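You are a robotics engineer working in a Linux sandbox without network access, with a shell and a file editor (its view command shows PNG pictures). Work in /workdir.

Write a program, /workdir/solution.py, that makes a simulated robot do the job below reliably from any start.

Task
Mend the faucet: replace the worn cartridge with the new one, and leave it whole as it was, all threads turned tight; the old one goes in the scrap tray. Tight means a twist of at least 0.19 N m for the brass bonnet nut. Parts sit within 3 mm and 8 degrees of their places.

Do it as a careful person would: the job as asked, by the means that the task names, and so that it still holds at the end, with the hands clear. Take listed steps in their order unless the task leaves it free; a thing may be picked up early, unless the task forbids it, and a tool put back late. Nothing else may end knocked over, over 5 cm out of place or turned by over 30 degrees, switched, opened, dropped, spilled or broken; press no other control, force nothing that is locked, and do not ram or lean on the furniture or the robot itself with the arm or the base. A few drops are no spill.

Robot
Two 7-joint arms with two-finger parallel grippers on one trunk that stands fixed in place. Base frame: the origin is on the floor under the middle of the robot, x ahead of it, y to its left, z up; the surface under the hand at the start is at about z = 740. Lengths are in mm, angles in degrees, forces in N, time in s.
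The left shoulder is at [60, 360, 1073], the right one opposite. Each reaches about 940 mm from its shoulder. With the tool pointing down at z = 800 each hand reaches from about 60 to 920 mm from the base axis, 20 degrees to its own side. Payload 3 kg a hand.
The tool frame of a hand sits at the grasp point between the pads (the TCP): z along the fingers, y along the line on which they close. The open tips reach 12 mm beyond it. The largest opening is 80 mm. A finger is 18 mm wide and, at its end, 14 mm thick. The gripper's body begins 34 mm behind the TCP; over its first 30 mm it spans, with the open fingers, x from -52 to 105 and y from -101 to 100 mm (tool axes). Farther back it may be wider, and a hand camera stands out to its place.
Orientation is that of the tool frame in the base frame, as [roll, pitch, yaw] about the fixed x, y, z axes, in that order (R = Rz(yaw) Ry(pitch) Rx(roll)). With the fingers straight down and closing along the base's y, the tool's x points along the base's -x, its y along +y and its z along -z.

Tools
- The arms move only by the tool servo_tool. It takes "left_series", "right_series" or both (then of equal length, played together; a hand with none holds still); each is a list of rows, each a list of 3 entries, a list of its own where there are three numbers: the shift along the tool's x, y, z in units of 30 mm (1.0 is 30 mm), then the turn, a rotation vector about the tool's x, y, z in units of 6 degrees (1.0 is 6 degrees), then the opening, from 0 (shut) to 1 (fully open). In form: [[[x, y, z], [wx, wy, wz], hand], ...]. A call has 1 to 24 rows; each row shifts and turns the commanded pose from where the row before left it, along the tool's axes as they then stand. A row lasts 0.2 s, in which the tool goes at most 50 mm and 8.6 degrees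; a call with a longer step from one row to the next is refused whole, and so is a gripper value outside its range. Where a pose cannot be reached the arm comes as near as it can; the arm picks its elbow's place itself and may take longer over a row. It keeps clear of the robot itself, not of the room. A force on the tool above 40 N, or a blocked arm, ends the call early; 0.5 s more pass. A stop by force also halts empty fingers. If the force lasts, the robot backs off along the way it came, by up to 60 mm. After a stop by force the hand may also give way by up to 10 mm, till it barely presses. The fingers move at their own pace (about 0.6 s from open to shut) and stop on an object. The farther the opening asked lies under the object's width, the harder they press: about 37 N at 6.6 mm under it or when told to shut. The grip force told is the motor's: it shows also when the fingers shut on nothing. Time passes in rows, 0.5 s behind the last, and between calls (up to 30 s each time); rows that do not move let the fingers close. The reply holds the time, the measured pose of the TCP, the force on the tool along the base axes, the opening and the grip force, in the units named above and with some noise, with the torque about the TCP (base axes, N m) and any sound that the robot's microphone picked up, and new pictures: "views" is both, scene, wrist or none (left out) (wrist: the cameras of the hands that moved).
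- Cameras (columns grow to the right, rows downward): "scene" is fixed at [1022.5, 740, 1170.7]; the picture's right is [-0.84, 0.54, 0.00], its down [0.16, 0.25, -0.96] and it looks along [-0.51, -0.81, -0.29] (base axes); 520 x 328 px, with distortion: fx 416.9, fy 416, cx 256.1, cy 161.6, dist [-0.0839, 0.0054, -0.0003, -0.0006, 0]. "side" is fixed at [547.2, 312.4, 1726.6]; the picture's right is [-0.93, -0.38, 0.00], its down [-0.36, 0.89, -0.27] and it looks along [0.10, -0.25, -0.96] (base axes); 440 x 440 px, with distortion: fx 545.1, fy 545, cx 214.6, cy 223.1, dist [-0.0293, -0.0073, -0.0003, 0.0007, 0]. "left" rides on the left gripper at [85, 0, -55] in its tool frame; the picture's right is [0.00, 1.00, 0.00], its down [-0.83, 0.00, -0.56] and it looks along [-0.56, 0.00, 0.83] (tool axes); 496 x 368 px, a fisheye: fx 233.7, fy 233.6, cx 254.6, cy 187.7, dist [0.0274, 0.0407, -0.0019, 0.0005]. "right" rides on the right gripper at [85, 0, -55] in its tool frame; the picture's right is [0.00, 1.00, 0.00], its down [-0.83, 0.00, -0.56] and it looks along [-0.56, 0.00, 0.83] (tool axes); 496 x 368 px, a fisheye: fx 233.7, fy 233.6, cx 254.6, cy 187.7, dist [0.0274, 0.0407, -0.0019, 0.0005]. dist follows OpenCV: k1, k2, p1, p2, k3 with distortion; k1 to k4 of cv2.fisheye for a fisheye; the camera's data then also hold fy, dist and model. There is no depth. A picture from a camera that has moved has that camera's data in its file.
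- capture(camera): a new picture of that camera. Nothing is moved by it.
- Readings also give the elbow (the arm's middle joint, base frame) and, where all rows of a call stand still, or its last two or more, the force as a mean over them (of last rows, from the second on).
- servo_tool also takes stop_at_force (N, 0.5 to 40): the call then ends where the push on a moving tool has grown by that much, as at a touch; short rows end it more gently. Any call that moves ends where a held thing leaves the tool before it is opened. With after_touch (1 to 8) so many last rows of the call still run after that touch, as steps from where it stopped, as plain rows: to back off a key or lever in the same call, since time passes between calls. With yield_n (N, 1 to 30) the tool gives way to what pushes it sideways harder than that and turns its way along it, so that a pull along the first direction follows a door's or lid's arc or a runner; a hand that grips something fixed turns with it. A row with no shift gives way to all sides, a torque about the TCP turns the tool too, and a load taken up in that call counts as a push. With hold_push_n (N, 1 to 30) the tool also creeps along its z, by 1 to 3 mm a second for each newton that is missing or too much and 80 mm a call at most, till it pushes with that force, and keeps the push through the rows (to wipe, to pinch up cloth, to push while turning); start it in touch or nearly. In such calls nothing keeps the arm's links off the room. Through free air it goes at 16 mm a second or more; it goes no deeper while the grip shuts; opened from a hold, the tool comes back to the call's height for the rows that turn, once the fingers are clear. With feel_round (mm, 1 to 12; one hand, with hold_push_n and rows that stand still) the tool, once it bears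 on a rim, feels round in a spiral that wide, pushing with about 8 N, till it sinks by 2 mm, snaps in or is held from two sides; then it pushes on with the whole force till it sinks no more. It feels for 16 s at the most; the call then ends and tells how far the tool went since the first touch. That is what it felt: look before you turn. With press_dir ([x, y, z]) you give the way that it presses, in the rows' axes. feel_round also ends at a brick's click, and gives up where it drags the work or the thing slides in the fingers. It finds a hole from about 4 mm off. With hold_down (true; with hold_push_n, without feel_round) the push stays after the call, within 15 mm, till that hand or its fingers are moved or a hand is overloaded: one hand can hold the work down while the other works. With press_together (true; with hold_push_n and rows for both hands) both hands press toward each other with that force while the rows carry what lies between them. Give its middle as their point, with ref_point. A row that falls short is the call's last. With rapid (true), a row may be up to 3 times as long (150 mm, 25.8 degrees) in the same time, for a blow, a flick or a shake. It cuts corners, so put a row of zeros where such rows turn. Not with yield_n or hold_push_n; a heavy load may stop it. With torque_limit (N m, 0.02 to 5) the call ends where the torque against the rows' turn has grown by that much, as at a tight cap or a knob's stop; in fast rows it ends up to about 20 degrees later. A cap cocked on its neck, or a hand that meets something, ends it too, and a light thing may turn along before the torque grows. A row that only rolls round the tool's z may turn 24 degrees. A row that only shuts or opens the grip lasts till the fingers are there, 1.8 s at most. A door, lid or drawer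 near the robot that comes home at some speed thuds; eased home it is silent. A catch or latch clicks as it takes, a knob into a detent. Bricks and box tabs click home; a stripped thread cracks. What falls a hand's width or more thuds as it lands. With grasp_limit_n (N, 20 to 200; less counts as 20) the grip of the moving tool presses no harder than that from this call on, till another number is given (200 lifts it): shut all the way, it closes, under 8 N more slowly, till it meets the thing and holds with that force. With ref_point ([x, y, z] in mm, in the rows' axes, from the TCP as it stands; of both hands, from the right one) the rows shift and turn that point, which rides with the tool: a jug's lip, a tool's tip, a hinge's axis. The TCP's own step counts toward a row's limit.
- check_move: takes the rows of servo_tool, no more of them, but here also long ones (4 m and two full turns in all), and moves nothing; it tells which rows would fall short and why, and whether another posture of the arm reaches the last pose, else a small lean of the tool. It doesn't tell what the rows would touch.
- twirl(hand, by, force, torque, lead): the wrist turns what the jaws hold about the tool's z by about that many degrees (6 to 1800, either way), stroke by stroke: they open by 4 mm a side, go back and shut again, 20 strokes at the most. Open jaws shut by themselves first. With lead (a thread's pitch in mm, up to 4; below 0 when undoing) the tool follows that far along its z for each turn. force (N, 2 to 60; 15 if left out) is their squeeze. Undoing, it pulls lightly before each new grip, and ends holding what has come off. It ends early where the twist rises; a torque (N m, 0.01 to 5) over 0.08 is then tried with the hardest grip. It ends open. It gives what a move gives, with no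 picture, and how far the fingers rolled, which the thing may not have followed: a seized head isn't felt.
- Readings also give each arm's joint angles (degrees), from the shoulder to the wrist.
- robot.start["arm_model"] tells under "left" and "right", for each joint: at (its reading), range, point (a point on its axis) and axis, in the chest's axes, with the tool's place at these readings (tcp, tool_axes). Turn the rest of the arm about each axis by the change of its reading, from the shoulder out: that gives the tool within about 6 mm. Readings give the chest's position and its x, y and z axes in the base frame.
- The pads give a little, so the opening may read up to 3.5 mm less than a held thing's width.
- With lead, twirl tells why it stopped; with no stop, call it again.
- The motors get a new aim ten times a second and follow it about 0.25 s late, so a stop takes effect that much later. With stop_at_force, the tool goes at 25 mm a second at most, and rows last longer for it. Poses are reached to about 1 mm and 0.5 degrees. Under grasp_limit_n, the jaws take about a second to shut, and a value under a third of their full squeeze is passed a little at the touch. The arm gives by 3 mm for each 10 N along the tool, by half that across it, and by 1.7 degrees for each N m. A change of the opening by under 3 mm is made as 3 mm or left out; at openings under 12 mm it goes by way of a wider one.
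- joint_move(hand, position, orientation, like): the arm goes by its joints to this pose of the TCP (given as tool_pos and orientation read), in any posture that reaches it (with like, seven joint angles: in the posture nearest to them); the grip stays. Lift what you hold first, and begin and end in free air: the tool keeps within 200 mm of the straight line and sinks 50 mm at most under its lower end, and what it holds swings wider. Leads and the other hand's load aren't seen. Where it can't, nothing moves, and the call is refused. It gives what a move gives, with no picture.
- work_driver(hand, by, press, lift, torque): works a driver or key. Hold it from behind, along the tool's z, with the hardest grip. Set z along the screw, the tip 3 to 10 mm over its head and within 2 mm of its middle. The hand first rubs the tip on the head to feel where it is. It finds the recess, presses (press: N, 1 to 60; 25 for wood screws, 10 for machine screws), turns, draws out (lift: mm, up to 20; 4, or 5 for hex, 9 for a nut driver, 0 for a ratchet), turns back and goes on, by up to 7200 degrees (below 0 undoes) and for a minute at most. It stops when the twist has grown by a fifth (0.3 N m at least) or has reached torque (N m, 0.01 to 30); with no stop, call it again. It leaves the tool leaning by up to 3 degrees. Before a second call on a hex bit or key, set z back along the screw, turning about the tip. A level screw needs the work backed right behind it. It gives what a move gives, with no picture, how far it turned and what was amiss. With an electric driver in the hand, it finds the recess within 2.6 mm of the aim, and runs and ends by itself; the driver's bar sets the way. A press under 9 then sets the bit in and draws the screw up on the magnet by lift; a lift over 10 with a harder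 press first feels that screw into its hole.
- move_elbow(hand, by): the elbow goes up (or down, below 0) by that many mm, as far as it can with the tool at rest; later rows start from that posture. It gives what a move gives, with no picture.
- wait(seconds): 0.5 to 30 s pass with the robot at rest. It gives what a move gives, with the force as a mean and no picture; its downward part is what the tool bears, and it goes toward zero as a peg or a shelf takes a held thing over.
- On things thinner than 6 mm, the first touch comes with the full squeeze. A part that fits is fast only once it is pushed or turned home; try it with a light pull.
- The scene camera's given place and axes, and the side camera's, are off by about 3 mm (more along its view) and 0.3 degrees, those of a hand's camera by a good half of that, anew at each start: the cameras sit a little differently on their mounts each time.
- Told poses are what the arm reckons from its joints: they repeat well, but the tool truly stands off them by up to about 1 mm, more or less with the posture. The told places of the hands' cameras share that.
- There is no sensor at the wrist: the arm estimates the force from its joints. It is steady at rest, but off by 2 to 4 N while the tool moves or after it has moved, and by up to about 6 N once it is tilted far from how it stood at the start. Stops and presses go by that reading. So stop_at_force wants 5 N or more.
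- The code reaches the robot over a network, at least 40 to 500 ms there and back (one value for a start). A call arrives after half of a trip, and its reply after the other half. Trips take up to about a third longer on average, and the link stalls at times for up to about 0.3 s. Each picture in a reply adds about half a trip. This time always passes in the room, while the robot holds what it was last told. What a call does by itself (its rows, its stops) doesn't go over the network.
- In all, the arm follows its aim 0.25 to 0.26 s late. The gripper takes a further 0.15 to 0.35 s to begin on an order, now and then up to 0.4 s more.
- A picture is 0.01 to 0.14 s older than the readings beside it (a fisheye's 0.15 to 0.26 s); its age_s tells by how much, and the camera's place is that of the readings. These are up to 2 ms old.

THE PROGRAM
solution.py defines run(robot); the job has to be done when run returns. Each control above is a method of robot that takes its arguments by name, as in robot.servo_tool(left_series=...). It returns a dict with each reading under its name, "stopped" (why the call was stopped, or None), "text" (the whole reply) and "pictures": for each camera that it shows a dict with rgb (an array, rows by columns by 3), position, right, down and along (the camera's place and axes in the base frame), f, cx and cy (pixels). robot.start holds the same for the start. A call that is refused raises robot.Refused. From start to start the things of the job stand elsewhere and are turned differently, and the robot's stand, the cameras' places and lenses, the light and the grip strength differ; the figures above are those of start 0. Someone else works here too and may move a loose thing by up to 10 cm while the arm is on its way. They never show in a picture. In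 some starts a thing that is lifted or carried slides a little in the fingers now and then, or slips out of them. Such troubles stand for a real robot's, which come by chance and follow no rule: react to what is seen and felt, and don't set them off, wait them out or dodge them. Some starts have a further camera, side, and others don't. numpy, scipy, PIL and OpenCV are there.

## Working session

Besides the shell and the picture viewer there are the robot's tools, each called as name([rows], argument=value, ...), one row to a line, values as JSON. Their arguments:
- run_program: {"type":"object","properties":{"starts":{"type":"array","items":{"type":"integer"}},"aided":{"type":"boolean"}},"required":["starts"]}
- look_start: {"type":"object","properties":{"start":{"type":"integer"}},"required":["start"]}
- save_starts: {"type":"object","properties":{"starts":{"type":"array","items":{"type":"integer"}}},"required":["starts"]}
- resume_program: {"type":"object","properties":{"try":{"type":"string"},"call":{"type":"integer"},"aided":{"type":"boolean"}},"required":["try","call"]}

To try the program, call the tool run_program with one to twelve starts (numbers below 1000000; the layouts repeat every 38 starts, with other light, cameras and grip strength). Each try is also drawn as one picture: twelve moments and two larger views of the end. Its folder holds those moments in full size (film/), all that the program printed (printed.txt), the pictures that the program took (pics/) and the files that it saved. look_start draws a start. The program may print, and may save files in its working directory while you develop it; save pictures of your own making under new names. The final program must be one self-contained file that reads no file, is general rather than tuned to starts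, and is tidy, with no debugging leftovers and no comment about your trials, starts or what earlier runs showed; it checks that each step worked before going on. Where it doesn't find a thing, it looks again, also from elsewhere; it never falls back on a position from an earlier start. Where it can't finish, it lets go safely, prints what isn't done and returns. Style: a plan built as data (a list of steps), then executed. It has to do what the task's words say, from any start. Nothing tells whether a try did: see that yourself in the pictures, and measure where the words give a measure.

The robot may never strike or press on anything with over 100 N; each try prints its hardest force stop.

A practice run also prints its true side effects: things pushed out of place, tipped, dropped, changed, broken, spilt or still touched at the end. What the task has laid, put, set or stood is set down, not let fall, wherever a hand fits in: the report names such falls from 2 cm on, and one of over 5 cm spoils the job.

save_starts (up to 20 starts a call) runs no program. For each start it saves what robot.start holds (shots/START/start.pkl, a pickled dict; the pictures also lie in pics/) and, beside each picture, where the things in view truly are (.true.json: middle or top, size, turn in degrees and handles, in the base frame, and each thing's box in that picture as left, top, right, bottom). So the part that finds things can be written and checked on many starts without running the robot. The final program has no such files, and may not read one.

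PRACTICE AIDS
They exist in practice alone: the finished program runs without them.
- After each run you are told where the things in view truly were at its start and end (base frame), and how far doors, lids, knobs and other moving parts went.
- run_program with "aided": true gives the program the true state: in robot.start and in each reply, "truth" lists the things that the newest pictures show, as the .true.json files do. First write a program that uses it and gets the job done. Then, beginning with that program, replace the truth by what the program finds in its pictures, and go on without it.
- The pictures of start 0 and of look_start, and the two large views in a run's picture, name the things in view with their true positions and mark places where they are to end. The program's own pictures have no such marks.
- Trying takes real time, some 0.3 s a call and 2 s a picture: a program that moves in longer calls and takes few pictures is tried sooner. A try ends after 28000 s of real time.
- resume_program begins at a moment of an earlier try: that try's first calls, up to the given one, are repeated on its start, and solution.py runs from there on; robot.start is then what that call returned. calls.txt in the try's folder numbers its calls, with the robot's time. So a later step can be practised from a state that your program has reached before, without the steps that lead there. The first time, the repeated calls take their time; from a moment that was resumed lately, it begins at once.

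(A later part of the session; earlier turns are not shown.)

run_program(starts=[168,169,170,171,172,173,174,175,176,177,178,179])

```text
start 168: the program ran to its end; ended at 894 s after 381 calls; force stops 0; side effects: none; picture: runs/084_start168/film.png
truly, at the start (base frame, mm): new cartridge middle [490.0, -99.0, 777.0], turned 22.0 degrees; faucet lever middle [608.0, 0.0, 879.0], turned -135.0 degrees; chrome dome middle [583.0, -25.0, 834.0], turned -135.0 degrees; scrap tray top [418.0, -14.0, 744.0], turned 85.0 degrees; blue liner tile middle [710.0, 286.0, 748.0], turned -45.0 degrees; blue liner tile middle [805.0, 190.0, 748.0], turned -45.0 degrees; patterned tile middle [785.0, 300.0, 745.0], turned 45.0 degrees; green tile middle [729.0, 356.0, 745.0], turned -135.0 degrees; long white tile middle [859.0, 226.0, 745.0], turned -45.0 degrees; patterned tile middle [841.0, 356.0, 745.0], turned -135.0 degrees; green tile middle [785.0, 412.0, 745.0], turned -135.0 degrees; long white tile middle [915.0, 281.0, 745.0], turned -45.0 degrees; scrap tray middle [418.0, -14.0, 752.0], turned 85.0 degrees
truly, at the end (base frame, mm): new cartridge middle [585.0, -26.0, 839.0], turned -135.0 degrees; faucet lever middle [609.0, 0.0, 879.0], turned -135.0 degrees; chrome dome middle [583.0, -25.0, 834.0], turned 135.0 degrees; worn cartridge middle [420.0, -15.0, 781.0], turned -100.0 degrees; scrap tray top [418.0, -14.0, 744.0], turned 85.0 degrees; scrap tray middle [418.0, -14.0, 752.0], turned 85.0 degrees; faucet leaflet middle [907.0, -129.0, 873.0], turned -149.0 degrees; blue liner tile middle [805.0, 190.0, 748.0], turned -45.0 degrees
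While trying to take off the lever: the arm was stopped (stopped in row 23 (right hand): the held thing left the tool; the commanded pose is now the measured one).
While trying to push the dome back on: the arm was stopped (stopped in row 9 (right hand): the held thing left the tool; the commanded pose is now the measured one).
The faucet is mended.

start 169: the program ran to its end; ended at 574 s after 318 calls; force stops 0; side effects: none; picture: runs/084_start169/film.png
truly, at the start (base frame, mm): new cartridge middle [690.0, -110.0, 777.0], turned -105.0 degrees; faucet lever middle [780.0, 30.0, 879.0], turned -90.0 degrees; chrome dome middle [780.0, -5.0, 834.0], turned -90.0 degrees; scrap tray top [664.0, 91.0, 744.0], turned -74.0 degrees; blue liner tile middle [650.0, 304.0, 748.0], turned 0.0 degrees; green tile middle [614.0, 367.0, 745.0], turned -90.0 degrees; scrap tray middle [664.0, 91.0, 752.0], turned -74.0 degrees; patterned tile middle [693.0, 367.0, 745.0], turned 90.0 degrees; green tile middle [614.0, 446.0, 745.0], turned -90.0 degrees; blue liner tile middle [785.0, 304.0, 748.0], turned 0.0 degrees; patterned tile middle [693.0, 446.0, 745.0], turned -90.0 degrees; long white tile middle [798.0, 367.0, 745.0], turned 0.0 degrees; long white tile middle [798.0, 446.0, 745.0], turned 0.0 degrees
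truly, at the end (base frame, mm): new cartridge middle [782.0, -5.0, 839.0], turned -90.0 degrees; faucet lever middle [780.0, 30.0, 879.0], turned -90.0 degrees; chrome dome middle [780.0, -5.0, 834.0], turned -90.0 degrees; worn cartridge middle [668.0, 91.0, 781.0], turned -100.0 degrees; scrap tray top [664.0, 91.0, 744.0], turned -74.0 degrees; scrap tray middle [664.0, 91.0, 752.0], turned -74.0 degrees; faucet leaflet middle [985.0, 94.0, 873.0], turned -92.0 degrees
The faucet is mended.

start 170: the program ran to its end; ended at 616 s after 378 calls; force stops 0; side effects: none; picture: runs/084_start170/film.png
truly, at the start (base frame, mm): new cartridge middle [469.0, 5.0, 777.0], turned 62.0 degrees; faucet lever middle [714.0, 36.0, 879.0], turned -135.0 degrees; chrome dome middle [689.0, 11.0, 834.0], turned -135.0 degrees; scrap tray top [701.0, 250.0, 744.0], turned -129.0 degrees; scrap tray middle [701.0, 250.0, 752.0], turned -129.0 degrees; blue liner tile middle [816.0, 321.0, 748.0], turned -45.0 degrees
truly, at the end (base frame, mm): new cartridge middle [691.0, 9.0, 839.0], turned -135.0 degrees; faucet lever middle [715.0, 36.0, 879.0], turned -135.0 degrees; chrome dome middle [689.0, 11.0, 834.0], turned -135.0 degrees; worn cartridge middle [704.0, 249.0, 781.0], turned -150.0 degrees; scrap tray top [701.0, 250.0, 744.0], turned -129.0 degrees; faucet leaflet middle [902.0, -114.0, 873.0], turned -131.0 degrees; scrap tray middle [701.0, 250.0, 752.0], turned -129.0 degrees; blue liner tile middle [911.0, 226.0, 748.0], turned -45.0 degrees
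The faucet is mended.

start 171: the program ran to its end; ended at 680 s after 348 calls; force stops 0; side effects: none; picture: runs/084_start171/film.png
truly, at the start (base frame, mm): new cartridge middle [766.0, 123.0, 777.0], turned 154.0 degrees; faucet lever middle [644.0, 36.0, 879.0], turned -135.0 degrees; chrome dome middle [619.0, 11.0, 834.0], turned -135.0 degrees; scrap tray top [650.0, 183.0, 744.0], turned -142.0 degrees; scrap tray middle [650.0, 183.0, 752.0], turned -142.0 degrees; faucet leaflet middle [845.0, -126.0, 873.0], turned -129.0 degrees; blue liner tile middle [745.0, 321.0, 748.0], turned -45.0 degrees
truly, at the end (base frame, mm): new cartridge middle [621.0, 9.0, 839.0], turned -135.0 degrees; faucet lever middle [644.0, 36.0, 879.0], turned -135.0 degrees; chrome dome middle [619.0, 11.0, 834.0], turned -135.0 degrees; worn cartridge middle [651.0, 180.0, 781.0], turned -150.0 degrees; scrap tray top [650.0, 183.0, 744.0], turned -142.0 degrees; faucet leaflet middle [845.0, -126.0, 873.0], turned -129.0 degrees; scrap tray middle [650.0, 183.0, 752.0], turned -142.0 degrees; blue liner tile middle [841.0, 226.0, 748.0], turned -45.0 degrees
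The faucet is mended.

start 172: the program ran to its end; ended at 739 s after 393 calls; force stops 0; side effects: none; picture: runs/084_start172/film.png
truly, at the start (base frame, mm): new cartridge middle [750.0, 11.0, 777.0], turned 42.0 degrees; faucet lever middle [780.0, -70.0, 879.0], turned -90.0 degrees; chrome dome middle [780.0, -105.0, 834.0], turned -90.0 degrees; scrap tray top [638.0, 18.0, 744.0], turned -55.0 degrees; green tile middle [614.0, 267.0, 745.0], turned -90.0 degrees; blue liner tile middle [650.0, 204.0, 748.0], turned 0.0 degrees; green tile middle [614.0, 346.0, 745.0], turned -90.0 degrees; patterned tile middle [693.0, 267.0, 745.0], turned 90.0 degrees; patterned tile middle [693.0, 346.0, 745.0], turned -90.0 degrees; scrap tray middle [638.0, 18.0, 752.0], turned -55.0 degrees; blue liner tile middle [785.0, 204.0, 748.0], turned 0.0 degrees
truly, at the end (base frame, mm): new cartridge middle [782.0, -105.0, 839.0], turned -90.0 degrees; faucet lever middle [780.0, -69.0, 879.0], turned -90.0 degrees; chrome dome middle [780.0, -105.0, 834.0], turned -89.0 degrees; worn cartridge middle [639.0, 18.0, 781.0], turned -100.0 degrees; scrap tray top [638.0, 18.0, 744.0], turned -55.0 degrees; scrap tray middle [638.0, 18.0, 752.0], turned -55.0 degrees; faucet leaflet middle [1086.0, -11.0, 873.0], turned -85.0 degrees; blue liner tile middle [785.0, 204.0, 748.0], turned 0.0 degrees
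The faucet is mended.

start 173: the program ran to its end; ended at 656 s after 346 calls; force stops 0; side effects: none; picture: runs/084_start173/film.png
truly, at the start (base frame, mm): new cartridge middle [525.0, -183.0, 777.0], turned -38.0 degrees; faucet lever middle [714.0, -106.0, 879.0], turned -135.0 degrees; chrome dome middle [689.0, -131.0, 834.0], turned -135.0 degrees; scrap tray top [665.0, 14.0, 744.0], turned -141.0 degrees; scrap tray middle [665.0, 14.0, 752.0], turned -141.0 degrees; faucet leaflet middle [895.0, -229.0, 873.0], turned -148.0 degrees
truly, at the end (base frame, mm): new cartridge middle [691.0, -132.0, 839.0], turned -135.0 degrees; faucet lever middle [715.0, -106.0, 879.0], turned -135.0 degrees; chrome dome middle [689.0, -131.0, 834.0], turned -135.0 degrees; worn cartridge middle [668.0, 14.0, 781.0], turned -100.0 degrees; scrap tray top [665.0, 14.0, 744.0], turned -141.0 degrees; faucet leaflet middle [895.0, -229.0, 873.0], turned -148.0 degrees; scrap tray middle [665.0, 14.0, 752.0], turned -141.0 degrees; blue liner tile middle [911.0, 84.0, 748.0], turned -45.0 degrees
While trying to unscrew the nut: the arm was stopped (stopped in row 8 (right hand): the held thing left the tool; the commanded pose is now the measured one).
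While trying to take off the ring: the arm was stopped (stopped in row 11 (right hand): the held thing left the tool; the commanded pose is now the measured one).
The faucet is mended.

start 174: the program ran to its end; ended at 955 s after 478 calls; force stops 0; side effects: none; picture: runs/084_start174/film.png
truly, at the start (base frame, mm): new cartridge middle [455.0, -47.0, 777.0], turned 11.0 degrees; faucet lever middle [608.0, 0.0, 879.0], turned -135.0 degrees; chrome dome middle [583.0, -25.0, 834.0], turned -135.0 degrees; scrap tray top [631.0, 186.0, 744.0], turned -118.0 degrees; scrap tray middle [631.0, 186.0, 752.0], turned -118.0 degrees; blue liner tile middle [710.0, 286.0, 748.0], turned -45.0 degrees; green tile middle [729.0, 356.0, 745.0], turned -135.0 degrees; patterned tile middle [785.0, 300.0, 745.0], turned 45.0 degrees; blue liner tile middle [805.0, 190.0, 748.0], turned -45.0 degrees
truly, at the end (base frame, mm): new cartridge middle [585.0, -26.0, 839.0], turned -135.0 degrees; faucet lever middle [609.0, 0.0, 879.0], turned -135.0 degrees; chrome dome middle [583.0, -25.0, 834.0], turned -135.0 degrees; worn cartridge middle [633.0, 184.0, 781.0], turned -150.0 degrees; scrap tray top [631.0, 186.0, 744.0], turned -118.0 degrees; scrap tray middle [631.0, 186.0, 752.0], turned -118.0 degrees; faucet leaflet middle [883.0, -106.0, 873.0], turned -123.0 degrees; blue liner tile middle [805.0, 190.0, 748.0], turned -45.0 degrees
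While trying to unscrew the nut: the arm was stopped (stopped in row 6 (left hand): the held thing left the tool; the commanded pose is now the measured one).
While trying to unscrew the nut: the arm was stopped (stopped in row 12 (left hand): the held thing left the tool; the commanded pose is now the measured one).
While trying to unscrew the nut: the arm was stopped (out of reach).
While trying to push in the new cartridge: the arm was stopped (stopped in row 11 (left hand): the held thing left the tool; the commanded pose is now the measured one).
While trying to put the ring back: the arm was stopped (stopped in row 18 (left hand): the held thing left the tool; the commanded pose is now the measured one).
The faucet is mended.

start 175: the program ran to its end; ended at 648 s after 311 calls; force stops 1, the hardest at 40 N; side effects: none; picture: runs/084_start175/film.png
truly, at the start (base frame, mm): new cartridge middle [481.0, 37.0, 777.0], turned -24.0 degrees; faucet lever middle [644.0, 36.0, 879.0], turned -135.0 degrees; chrome dome middle [619.0, 11.0, 834.0], turned -135.0 degrees; scrap tray top [601.0, 212.0, 744.0], turned -127.0 degrees; scrap tray middle [601.0, 212.0, 752.0], turned -127.0 degrees; blue liner tile middle [745.0, 321.0, 748.0], turned -45.0 degrees; green tile middle [764.0, 391.0, 745.0], turned -135.0 degrees; patterned tile middle [820.0, 335.0, 745.0], turned 45.0 degrees; faucet leaflet middle [850.0, -73.0, 873.0], turned -129.0 degrees; green tile middle [820.0, 447.0, 745.0], turned -135.0 degrees
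truly, at the end (base frame, mm): new cartridge middle [620.0, 9.0, 839.0], turned -135.0 degrees; faucet lever middle [644.0, 35.0, 879.0], turned -135.0 degrees; chrome dome middle [619.0, 11.0, 834.0], turned -135.0 degrees; worn cartridge middle [604.0, 211.0, 781.0], turned -150.0 degrees; scrap tray top [601.0, 212.0, 744.0], turned -127.0 degrees; faucet leaflet middle [850.0, -73.0, 873.0], turned -129.0 degrees; scrap tray middle [601.0, 212.0, 752.0], turned -127.0 degrees; blue liner tile middle [841.0, 226.0, 748.0], turned -45.0 degrees
The faucet is mended.

start 176: the program ran to its end; ended at 658 s after 356 calls; force stops 0; side effects: none; picture: runs/084_start176/film.png
truly, at the start (base frame, mm): new cartridge middle [627.0, -86.0, 777.0], turned 8.0 degrees; faucet lever middle [644.0, 36.0, 879.0], turned -135.0 degrees; chrome dome middle [619.0, 11.0, 834.0], turned -135.0 degrees; scrap tray top [582.0, 153.0, 744.0], turned -112.0 degrees; blue liner tile middle [745.0, 321.0, 748.0], turned -45.0 degrees; green tile middle [764.0, 391.0, 745.0], turned -135.0 degrees; scrap tray middle [582.0, 153.0, 752.0], turned -112.0 degrees; patterned tile middle [820.0, 335.0, 745.0], turned 45.0 degrees; green tile middle [820.0, 447.0, 745.0], turned -135.0 degrees; blue liner tile middle [841.0, 226.0, 748.0], turned -45.0 degrees; faucet leaflet middle [921.0, -50.0, 873.0], turned -130.0 degrees; patterned tile middle [876.0, 391.0, 745.0], turned -135.0 degrees; long white tile middle [894.0, 261.0, 745.0], turned -45.0 degrees
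truly, at the end (base frame, mm): new cartridge middle [620.0, 9.0, 839.0], turned -135.0 degrees; faucet lever middle [644.0, 36.0, 879.0], turned -135.0 degrees; chrome dome middle [619.0, 11.0, 834.0], turned -135.0 degrees; worn cartridge middle [583.0, 152.0, 781.0], turned -150.0 degrees; scrap tray top [582.0, 153.0, 744.0], turned -112.0 degrees; scrap tray middle [582.0, 153.0, 752.0], turned -112.0 degrees; faucet leaflet middle [921.0, -50.0, 873.0], turned -130.0 degrees; blue liner tile middle [841.0, 226.0, 748.0], turned -45.0 degrees
The faucet is mended.

start 177: the program ran to its end; ended at 927 s after 486 calls; force stops 0; side effects: none; picture: runs/084_start177/film.png
truly, at the start (base frame, mm): new cartridge middle [515.0, 96.0, 777.0], turned 173.0 degrees; faucet lever middle [608.0, 0.0, 879.0], turned -135.0 degrees; chrome dome middle [583.0, -25.0, 834.0], turned -135.0 degrees; scrap tray top [657.0, 119.0, 744.0], turned -99.0 degrees; faucet leaflet middle [823.0, -156.0, 873.0], turned -140.0 degrees; scrap tray middle [657.0, 119.0, 752.0], turned -99.0 degrees; blue liner tile middle [710.0, 286.0, 748.0], turned -45.0 degrees
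truly, at the end (base frame, mm): new cartridge middle [585.0, -26.0, 839.0], turned -135.0 degrees; faucet lever middle [609.0, 0.0, 879.0], turned -135.0 degrees; chrome dome middle [583.0, -25.0, 834.0], turned -135.0 degrees; worn cartridge middle [659.0, 118.0, 781.0], turned -150.0 degrees; scrap tray top [657.0, 119.0, 744.0], turned -99.0 degrees; scrap tray middle [657.0, 119.0, 752.0], turned -99.0 degrees; faucet leaflet middle [823.0, -156.0, 873.0], turned -140.0 degrees; blue liner tile middle [805.0, 190.0, 748.0], turned -45.0 degrees
While trying to unscrew the nut: the arm was stopped (stopped in row 7 (left hand): the held thing left the tool; the commanded pose is now the measured one).
While trying to push the lever back on: the arm was stopped (stopped in row 16 (left hand): the held thing left the tool; the commanded pose is now the measured one).
While trying to push the lever back on: the arm was stopped (stopped in row 6 (left hand): the held thing left the tool; the commanded pose is now the measured one).
The faucet is mended.

start 178: the program ran to its end; ended at 774 s after 370 calls; force stops 0; side effects: none; picture: runs/084_start178/film.png
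truly, at the start (base frame, mm): new cartridge middle [614.0, -111.0, 777.0], turned 94.0 degrees; faucet lever middle [644.0, 36.0, 879.0], turned -135.0 degrees; chrome dome middle [619.0, 11.0, 834.0], turned -135.0 degrees; scrap tray top [683.0, 177.0, 744.0], turned -163.0 degrees; scrap tray middle [683.0, 177.0, 752.0], turned -163.0 degrees; blue liner tile middle [745.0, 321.0, 748.0], turned -45.0 degrees; green tile middle [764.0, 391.0, 745.0], turned -135.0 degrees; patterned tile middle [820.0, 335.0, 745.0], turned 45.0 degrees; blue liner tile middle [841.0, 226.0, 748.0], turned -45.0 degrees; faucet leaflet middle [911.0, -46.0, 873.0], turned -132.0 degrees; green tile middle [820.0, 447.0, 745.0], turned -135.0 degrees; long white tile middle [894.0, 261.0, 745.0], turned -45.0 degrees; patterned tile middle [876.0, 391.0, 745.0], turned -135.0 degrees
truly, at the end (base frame, mm): new cartridge middle [620.0, 9.0, 839.0], turned -135.0 degrees; limit ring middle [618.0, 11.0, 845.0], turned -135.0 degrees; faucet lever middle [441.0, 51.0, 760.0], turned 16.0 degrees; brass bonnet nut middle [657.0, -312.0, 764.0], turned 103.0 degrees; chrome dome middle [547.0, 130.0, 764.0], turned -135.0 degrees; worn cartridge middle [686.0, 174.0, 781.0], turned -150.0 degrees; scrap tray top [683.0, 177.0, 744.0], turned -163.0 degrees; faucet leaflet middle [911.0, -46.0, 873.0], turned -132.0 degrees; scrap tray middle [683.0, 177.0, 752.0], turned -163.0 degrees
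While trying to put the nut back: the arm was stopped (stopped in row 20 (left hand): the held thing left the tool; the commanded pose is now the measured one).
While trying to put the nut back: the arm was stopped (stopped in row 15 (left hand): the held thing left the tool; the commanded pose is now the measured one).
While trying to put the nut back: the nut is not to be seen.
While trying to put the nut back: the nut is not to be seen.
Not done: put the nut back; tighten the nut; push the dome back on; push the lever back on; take the hand away.

start 179: the program ran to its end; ended at 629 s after 317 calls; force stops 0; side effects: none; picture: runs/084_start179/film.png
truly, at the start (base frame, mm): new cartridge middle [654.0, -226.0, 777.0], turned 28.0 degrees; faucet lever middle [714.0, -35.0, 879.0], turned -135.0 degrees; chrome dome middle [689.0, -60.0, 834.0], turned -135.0 degrees; scrap tray top [644.0, 58.0, 744.0], turned -149.0 degrees; scrap tray middle [644.0, 58.0, 752.0], turned -149.0 degrees; blue liner tile middle [816.0, 250.0, 748.0], turned -45.0 degrees
truly, at the end (base frame, mm): new cartridge middle [691.0, -61.0, 839.0], turned -135.0 degrees; faucet lever middle [715.0, -35.0, 879.0], turned -135.0 degrees; chrome dome middle [689.0, -60.0, 834.0], turned -134.0 degrees; worn cartridge middle [648.0, 57.0, 781.0], turned -100.0 degrees; scrap tray top [644.0, 58.0, 744.0], turned -149.0 degrees; scrap tray middle [644.0, 58.0, 752.0], turned -149.0 degrees; faucet leaflet middle [942.0, -232.0, 873.0], turned -126.0 degrees; blue liner tile middle [911.0, 155.0, 748.0], turned -45.0 degrees
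The faucet is mended.
```

```bash
cd /workdir && cmp solution.py dev/core_v15.py && ls runs/084_start178 && head -5 runs/084_start178/calls.txt && grep -n "left the tool" runs/084_start178/calls.txt | cut -c1-300; grep -n -i "40 N\|limit" runs/084_start175/calls.txt | grep -v torque_limit | cut -c1-300 | head; ls runs/084_start178/pics | wc -l
```

```text
calls.txt
film
film.png
pics
printed.txt
solution.py
1 1.0 s servo_tool
2 3.7 s servo_tool
3 4.7 s servo_tool
4 7.5 s servo_tool
5 7.8 s capture
208
```

View /workdir/runs/084_start178/film.png

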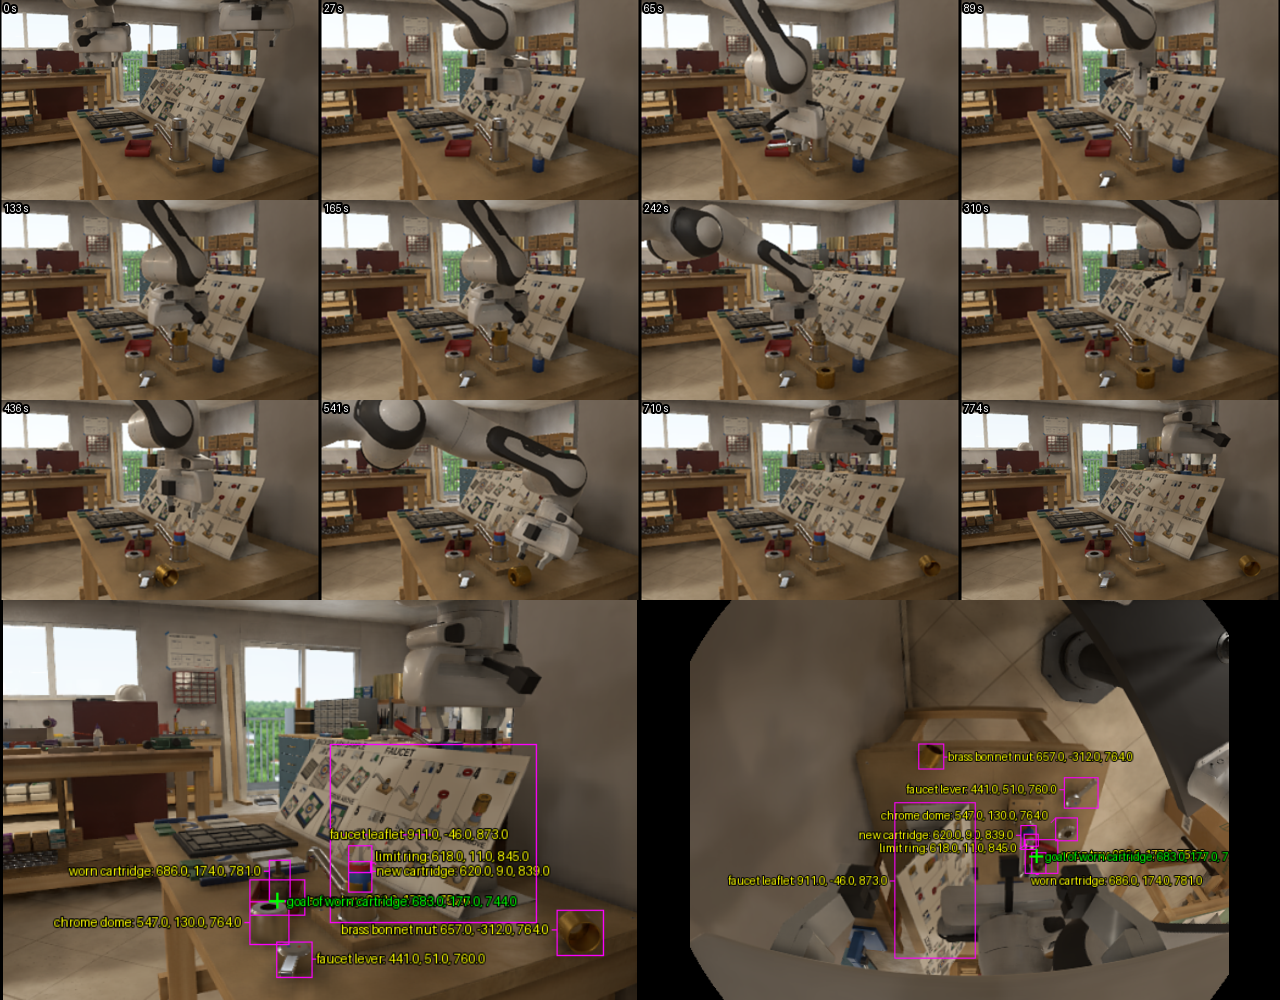

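```bash
cd /workdir && python3 - <<'E'
import cv2,numpy as np
ims=[]
for s in range(168,180):
    im=cv2.imread(f'runs/084_start{s}/film.png')[600:1000,:640]; im=cv2.resize(im,(512,320),interpolation=cv2.INTER_AREA); cv2.putText(im,str(s),(5,22),0,0.8,(0,255,255),2); ims.append(im)
cv2.imwrite('view/c1.png',np.vstack([np.hstack(ims[i:i+3]) for i in range(0,12,3)]))
E
cp dev/stub_full.py solution.py; cat solution.py
```

```text
import sys; sys.path.insert(0,'/workdir/dev')
import wrap as W
def run(robot): W.run(robot)
```

View /workdir/view/c1.png

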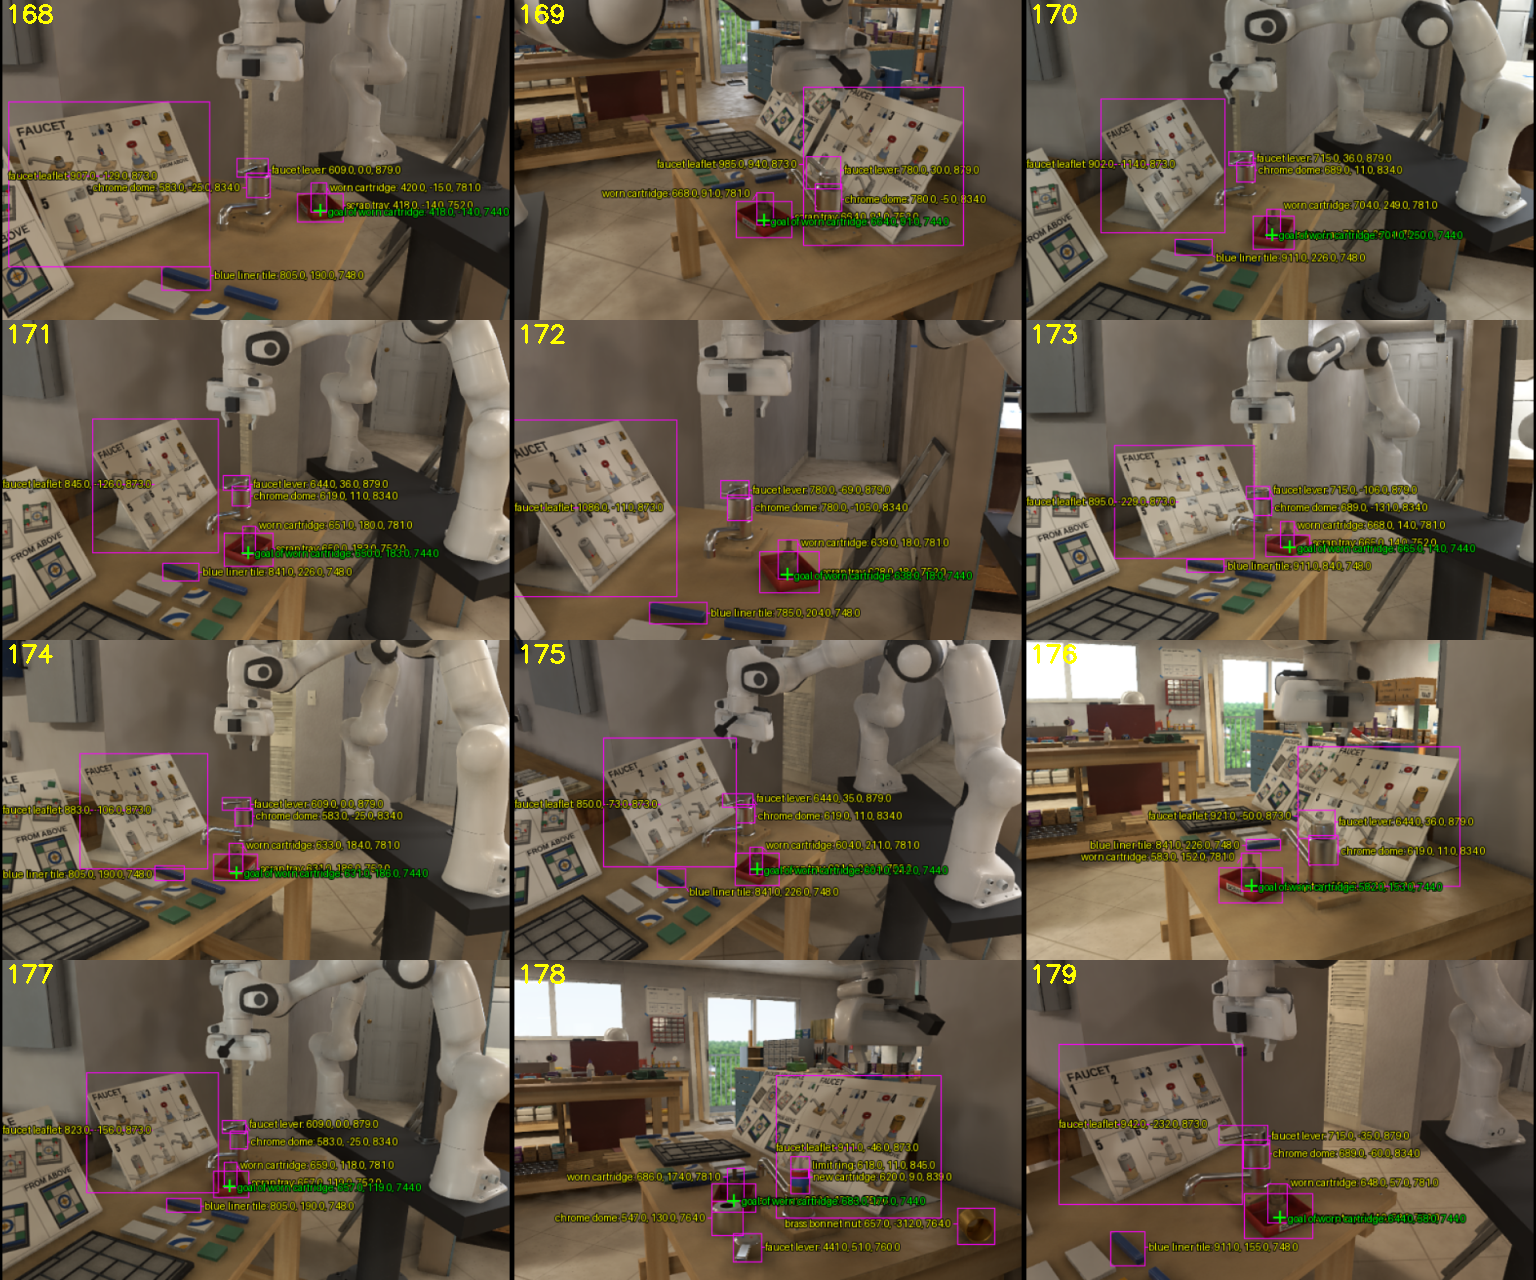

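resume_program(try="084_start178", call=0)

```text
refused: call: 1 to 370 in that try
```

run_program(starts=[178,174,177])

```text
start 178: the program ran to its end; ended at 685 s after 338 calls; force stops 0; side effects: none; picture: runs/085_start178/film.png
truly, at the start (base frame, mm): new cartridge middle [614.0, -111.0, 777.0], turned 94.0 degrees; faucet lever middle [644.0, 36.0, 879.0], turned -135.0 degrees; chrome dome middle [619.0, 11.0, 834.0], turned -135.0 degrees; scrap tray top [683.0, 177.0, 744.0], turned -163.0 degrees; scrap tray middle [683.0, 177.0, 752.0], turned -163.0 degrees; blue liner tile middle [745.0, 321.0, 748.0], turned -45.0 degrees; green tile middle [764.0, 391.0, 745.0], turned -135.0 degrees; patterned tile middle [820.0, 335.0, 745.0], turned 45.0 degrees; blue liner tile middle [841.0, 226.0, 748.0], turned -45.0 degrees; faucet leaflet middle [911.0, -46.0, 873.0], turned -132.0 degrees; green tile middle [820.0, 447.0, 745.0], turned -135.0 degrees; long white tile middle [894.0, 261.0, 745.0], turned -45.0 degrees; patterned tile middle [876.0, 391.0, 745.0], turned -135.0 degrees
truly, at the end (base frame, mm): new cartridge middle [620.0, 9.0, 839.0], turned -135.0 degrees; faucet lever middle [644.0, 36.0, 879.0], turned -135.0 degrees; chrome dome middle [619.0, 11.0, 834.0], turned -135.0 degrees; worn cartridge middle [683.0, 172.0, 781.0], turned -150.0 degrees; scrap tray top [683.0, 177.0, 744.0], turned -163.0 degrees; scrap tray middle [683.0, 177.0, 752.0], turned -163.0 degrees; faucet leaflet middle [911.0, -46.0, 873.0], turned -132.0 degrees; blue liner tile middle [841.0, 226.0, 748.0], turned -45.0 degrees
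[338] The faucet is mended.

start 174: the program ran to its end; ended at 616 s after 328 calls; force stops 0; side effects: none; picture: runs/085_start174/film.png
truly, at the start (base frame, mm): new cartridge middle [455.0, -47.0, 777.0], turned 11.0 degrees; faucet lever middle [608.0, 0.0, 879.0], turned -135.0 degrees; chrome dome middle [583.0, -25.0, 834.0], turned -135.0 degrees; scrap tray top [631.0, 186.0, 744.0], turned -118.0 degrees; scrap tray middle [631.0, 186.0, 752.0], turned -118.0 degrees; blue liner tile middle [710.0, 286.0, 748.0], turned -45.0 degrees; green tile middle [729.0, 356.0, 745.0], turned -135.0 degrees; patterned tile middle [785.0, 300.0, 745.0], turned 45.0 degrees; blue liner tile middle [805.0, 190.0, 748.0], turned -45.0 degrees
truly, at the end (base frame, mm): new cartridge middle [585.0, -26.0, 839.0], turned -135.0 degrees; faucet lever middle [609.0, 0.0, 879.0], turned -135.0 degrees; chrome dome middle [583.0, -25.0, 834.0], turned -135.0 degrees; worn cartridge middle [633.0, 185.0, 781.0], turned -150.0 degrees; scrap tray top [631.0, 186.0, 744.0], turned -118.0 degrees; scrap tray middle [631.0, 186.0, 752.0], turned -118.0 degrees; faucet leaflet middle [883.0, -106.0, 873.0], turned -123.0 degrees; blue liner tile middle [805.0, 190.0, 748.0], turned -45.0 degrees
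[328] The faucet is mended.

start 177: the program ran to its end; ended at 683 s after 405 calls; force stops 0; side effects: none; picture: runs/085_start177/film.png
truly, at the start (base frame, mm): new cartridge middle [515.0, 96.0, 777.0], turned 173.0 degrees; faucet lever middle [608.0, 0.0, 879.0], turned -135.0 degrees; chrome dome middle [583.0, -25.0, 834.0], turned -135.0 degrees; scrap tray top [657.0, 119.0, 744.0], turned -99.0 degrees; faucet leaflet middle [823.0, -156.0, 873.0], turned -140.0 degrees; scrap tray middle [657.0, 119.0, 752.0], turned -99.0 degrees; blue liner tile middle [710.0, 286.0, 748.0], turned -45.0 degrees
truly, at the end (base frame, mm): new cartridge middle [585.0, -26.0, 839.0], turned -135.0 degrees; faucet lever middle [609.0, 0.0, 879.0], turned -135.0 degrees; chrome dome middle [583.0, -25.0, 834.0], turned -135.0 degrees; worn cartridge middle [659.0, 118.0, 781.0], turned -150.0 degrees; scrap tray top [657.0, 119.0, 744.0], turned -99.0 degrees; scrap tray middle [657.0, 119.0, 752.0], turned -99.0 degrees; faucet leaflet middle [823.0, -156.0, 873.0], turned -140.0 degrees; blue liner tile middle [805.0, 190.0, 748.0], turned -45.0 degrees
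[103] unscrew the nut: the arm was stopped (stopped in row 7 (left hand): the held thing left the tool).
[405] The faucet is mended.
```

```bash
cd /workdir && cp dev/core_v15.py solution.py && python3 - <<'E'
import cv2,glob,json,os,numpy as np
d='runs/084_start178'
calls=[l.split() for l in open(d+'/calls.txt') if l[0].isdigit()]
caps=[(int(c[0]),float(c[1])) for c in calls if c[3]=='capture']
fs=sorted((f for f in glob.glob(d+'/pics/*.png') if int(os.path.basename(f).split('_')[0])>0),key=lambda f:int(os.path.basename(f).split('_')[0]))
print(len(caps),len(fs))
print(' '.join(f"{c[0]}:{c[1]}{'' if c[3]=='servo_tool' else c[3][:3]}" for c in calls if 400<float(c[1])<620))
ims=[]
for (n,t),f in zip(caps,fs):
    if 415<t<620:
        im=cv2.resize(cv2.imread(f),(248,184),interpolation=cv2.INTER_AREA); cv2.putText(im,f'{n} {t:.0f}s',(5,14),0,0.5,(0,255,255),1); ims.append(im)
ims=ims[:42]; ims+=[ims[0]*0]*(-len(ims)%6)
cv2.imwrite('view/c1.png',np.vstack([np.hstack(ims[i:i+6]) for i in range(0,len(ims),6)]))
E
```

```text
100 100
197:400.8 198:401.1cap 199:402.5 200:405.1 201:407.0 202:412.1 203:414.1 204:415.7 205:419.1 206:419.5cap 207:423.3 208:423.6cap 209:427.4 210:427.7cap 211:431.7 212:432.0cap 213:435.8 214:436.1cap 215:440.1 216:440.4cap 217:444.2 218:444.5cap 219:448.3 220:448.6cap 221:458.9 222:462.3 223:463.7 224:468.4 225:470.2 226:471.6 227:473.4 228:475.0 229:475.3cap 230:479.3 231:479.6cap 232:483.4 233:483.8cap 234:487.6 235:487.9cap 236:493.0che 237:496.8 238:499.4 239:500.8 240:505.6 241:507.5 242:511.7 243:514.2 244:515.5che 245:520.5 246:522.6 247:522.9cap 248:525.8 249:531.4 250:533.8 251:535.2 252:537.3 253:541.5 254:543.2 255:545.1 256:546.5 257:546.8cap 258:550.8 259:551.1cap 260:554.9 261:555.2cap 262:559.0 263:559.4cap 264:564.8che 265:568.0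 266:570.2 267:571.6 268:576.6 269:578.5 270:582.1 271:583.7 272:584.7 273:586.8 274:590.4 275:590.7cap 276:594.5 277:594.8cap 278:598.6 279:598.9cap 280:603.0 281:603.3cap 282:605.5 283:605.8cap 284:609.6 285:609.9cap 286:613.7 287:614.0cap 288:617.9 289:618.2cap
```

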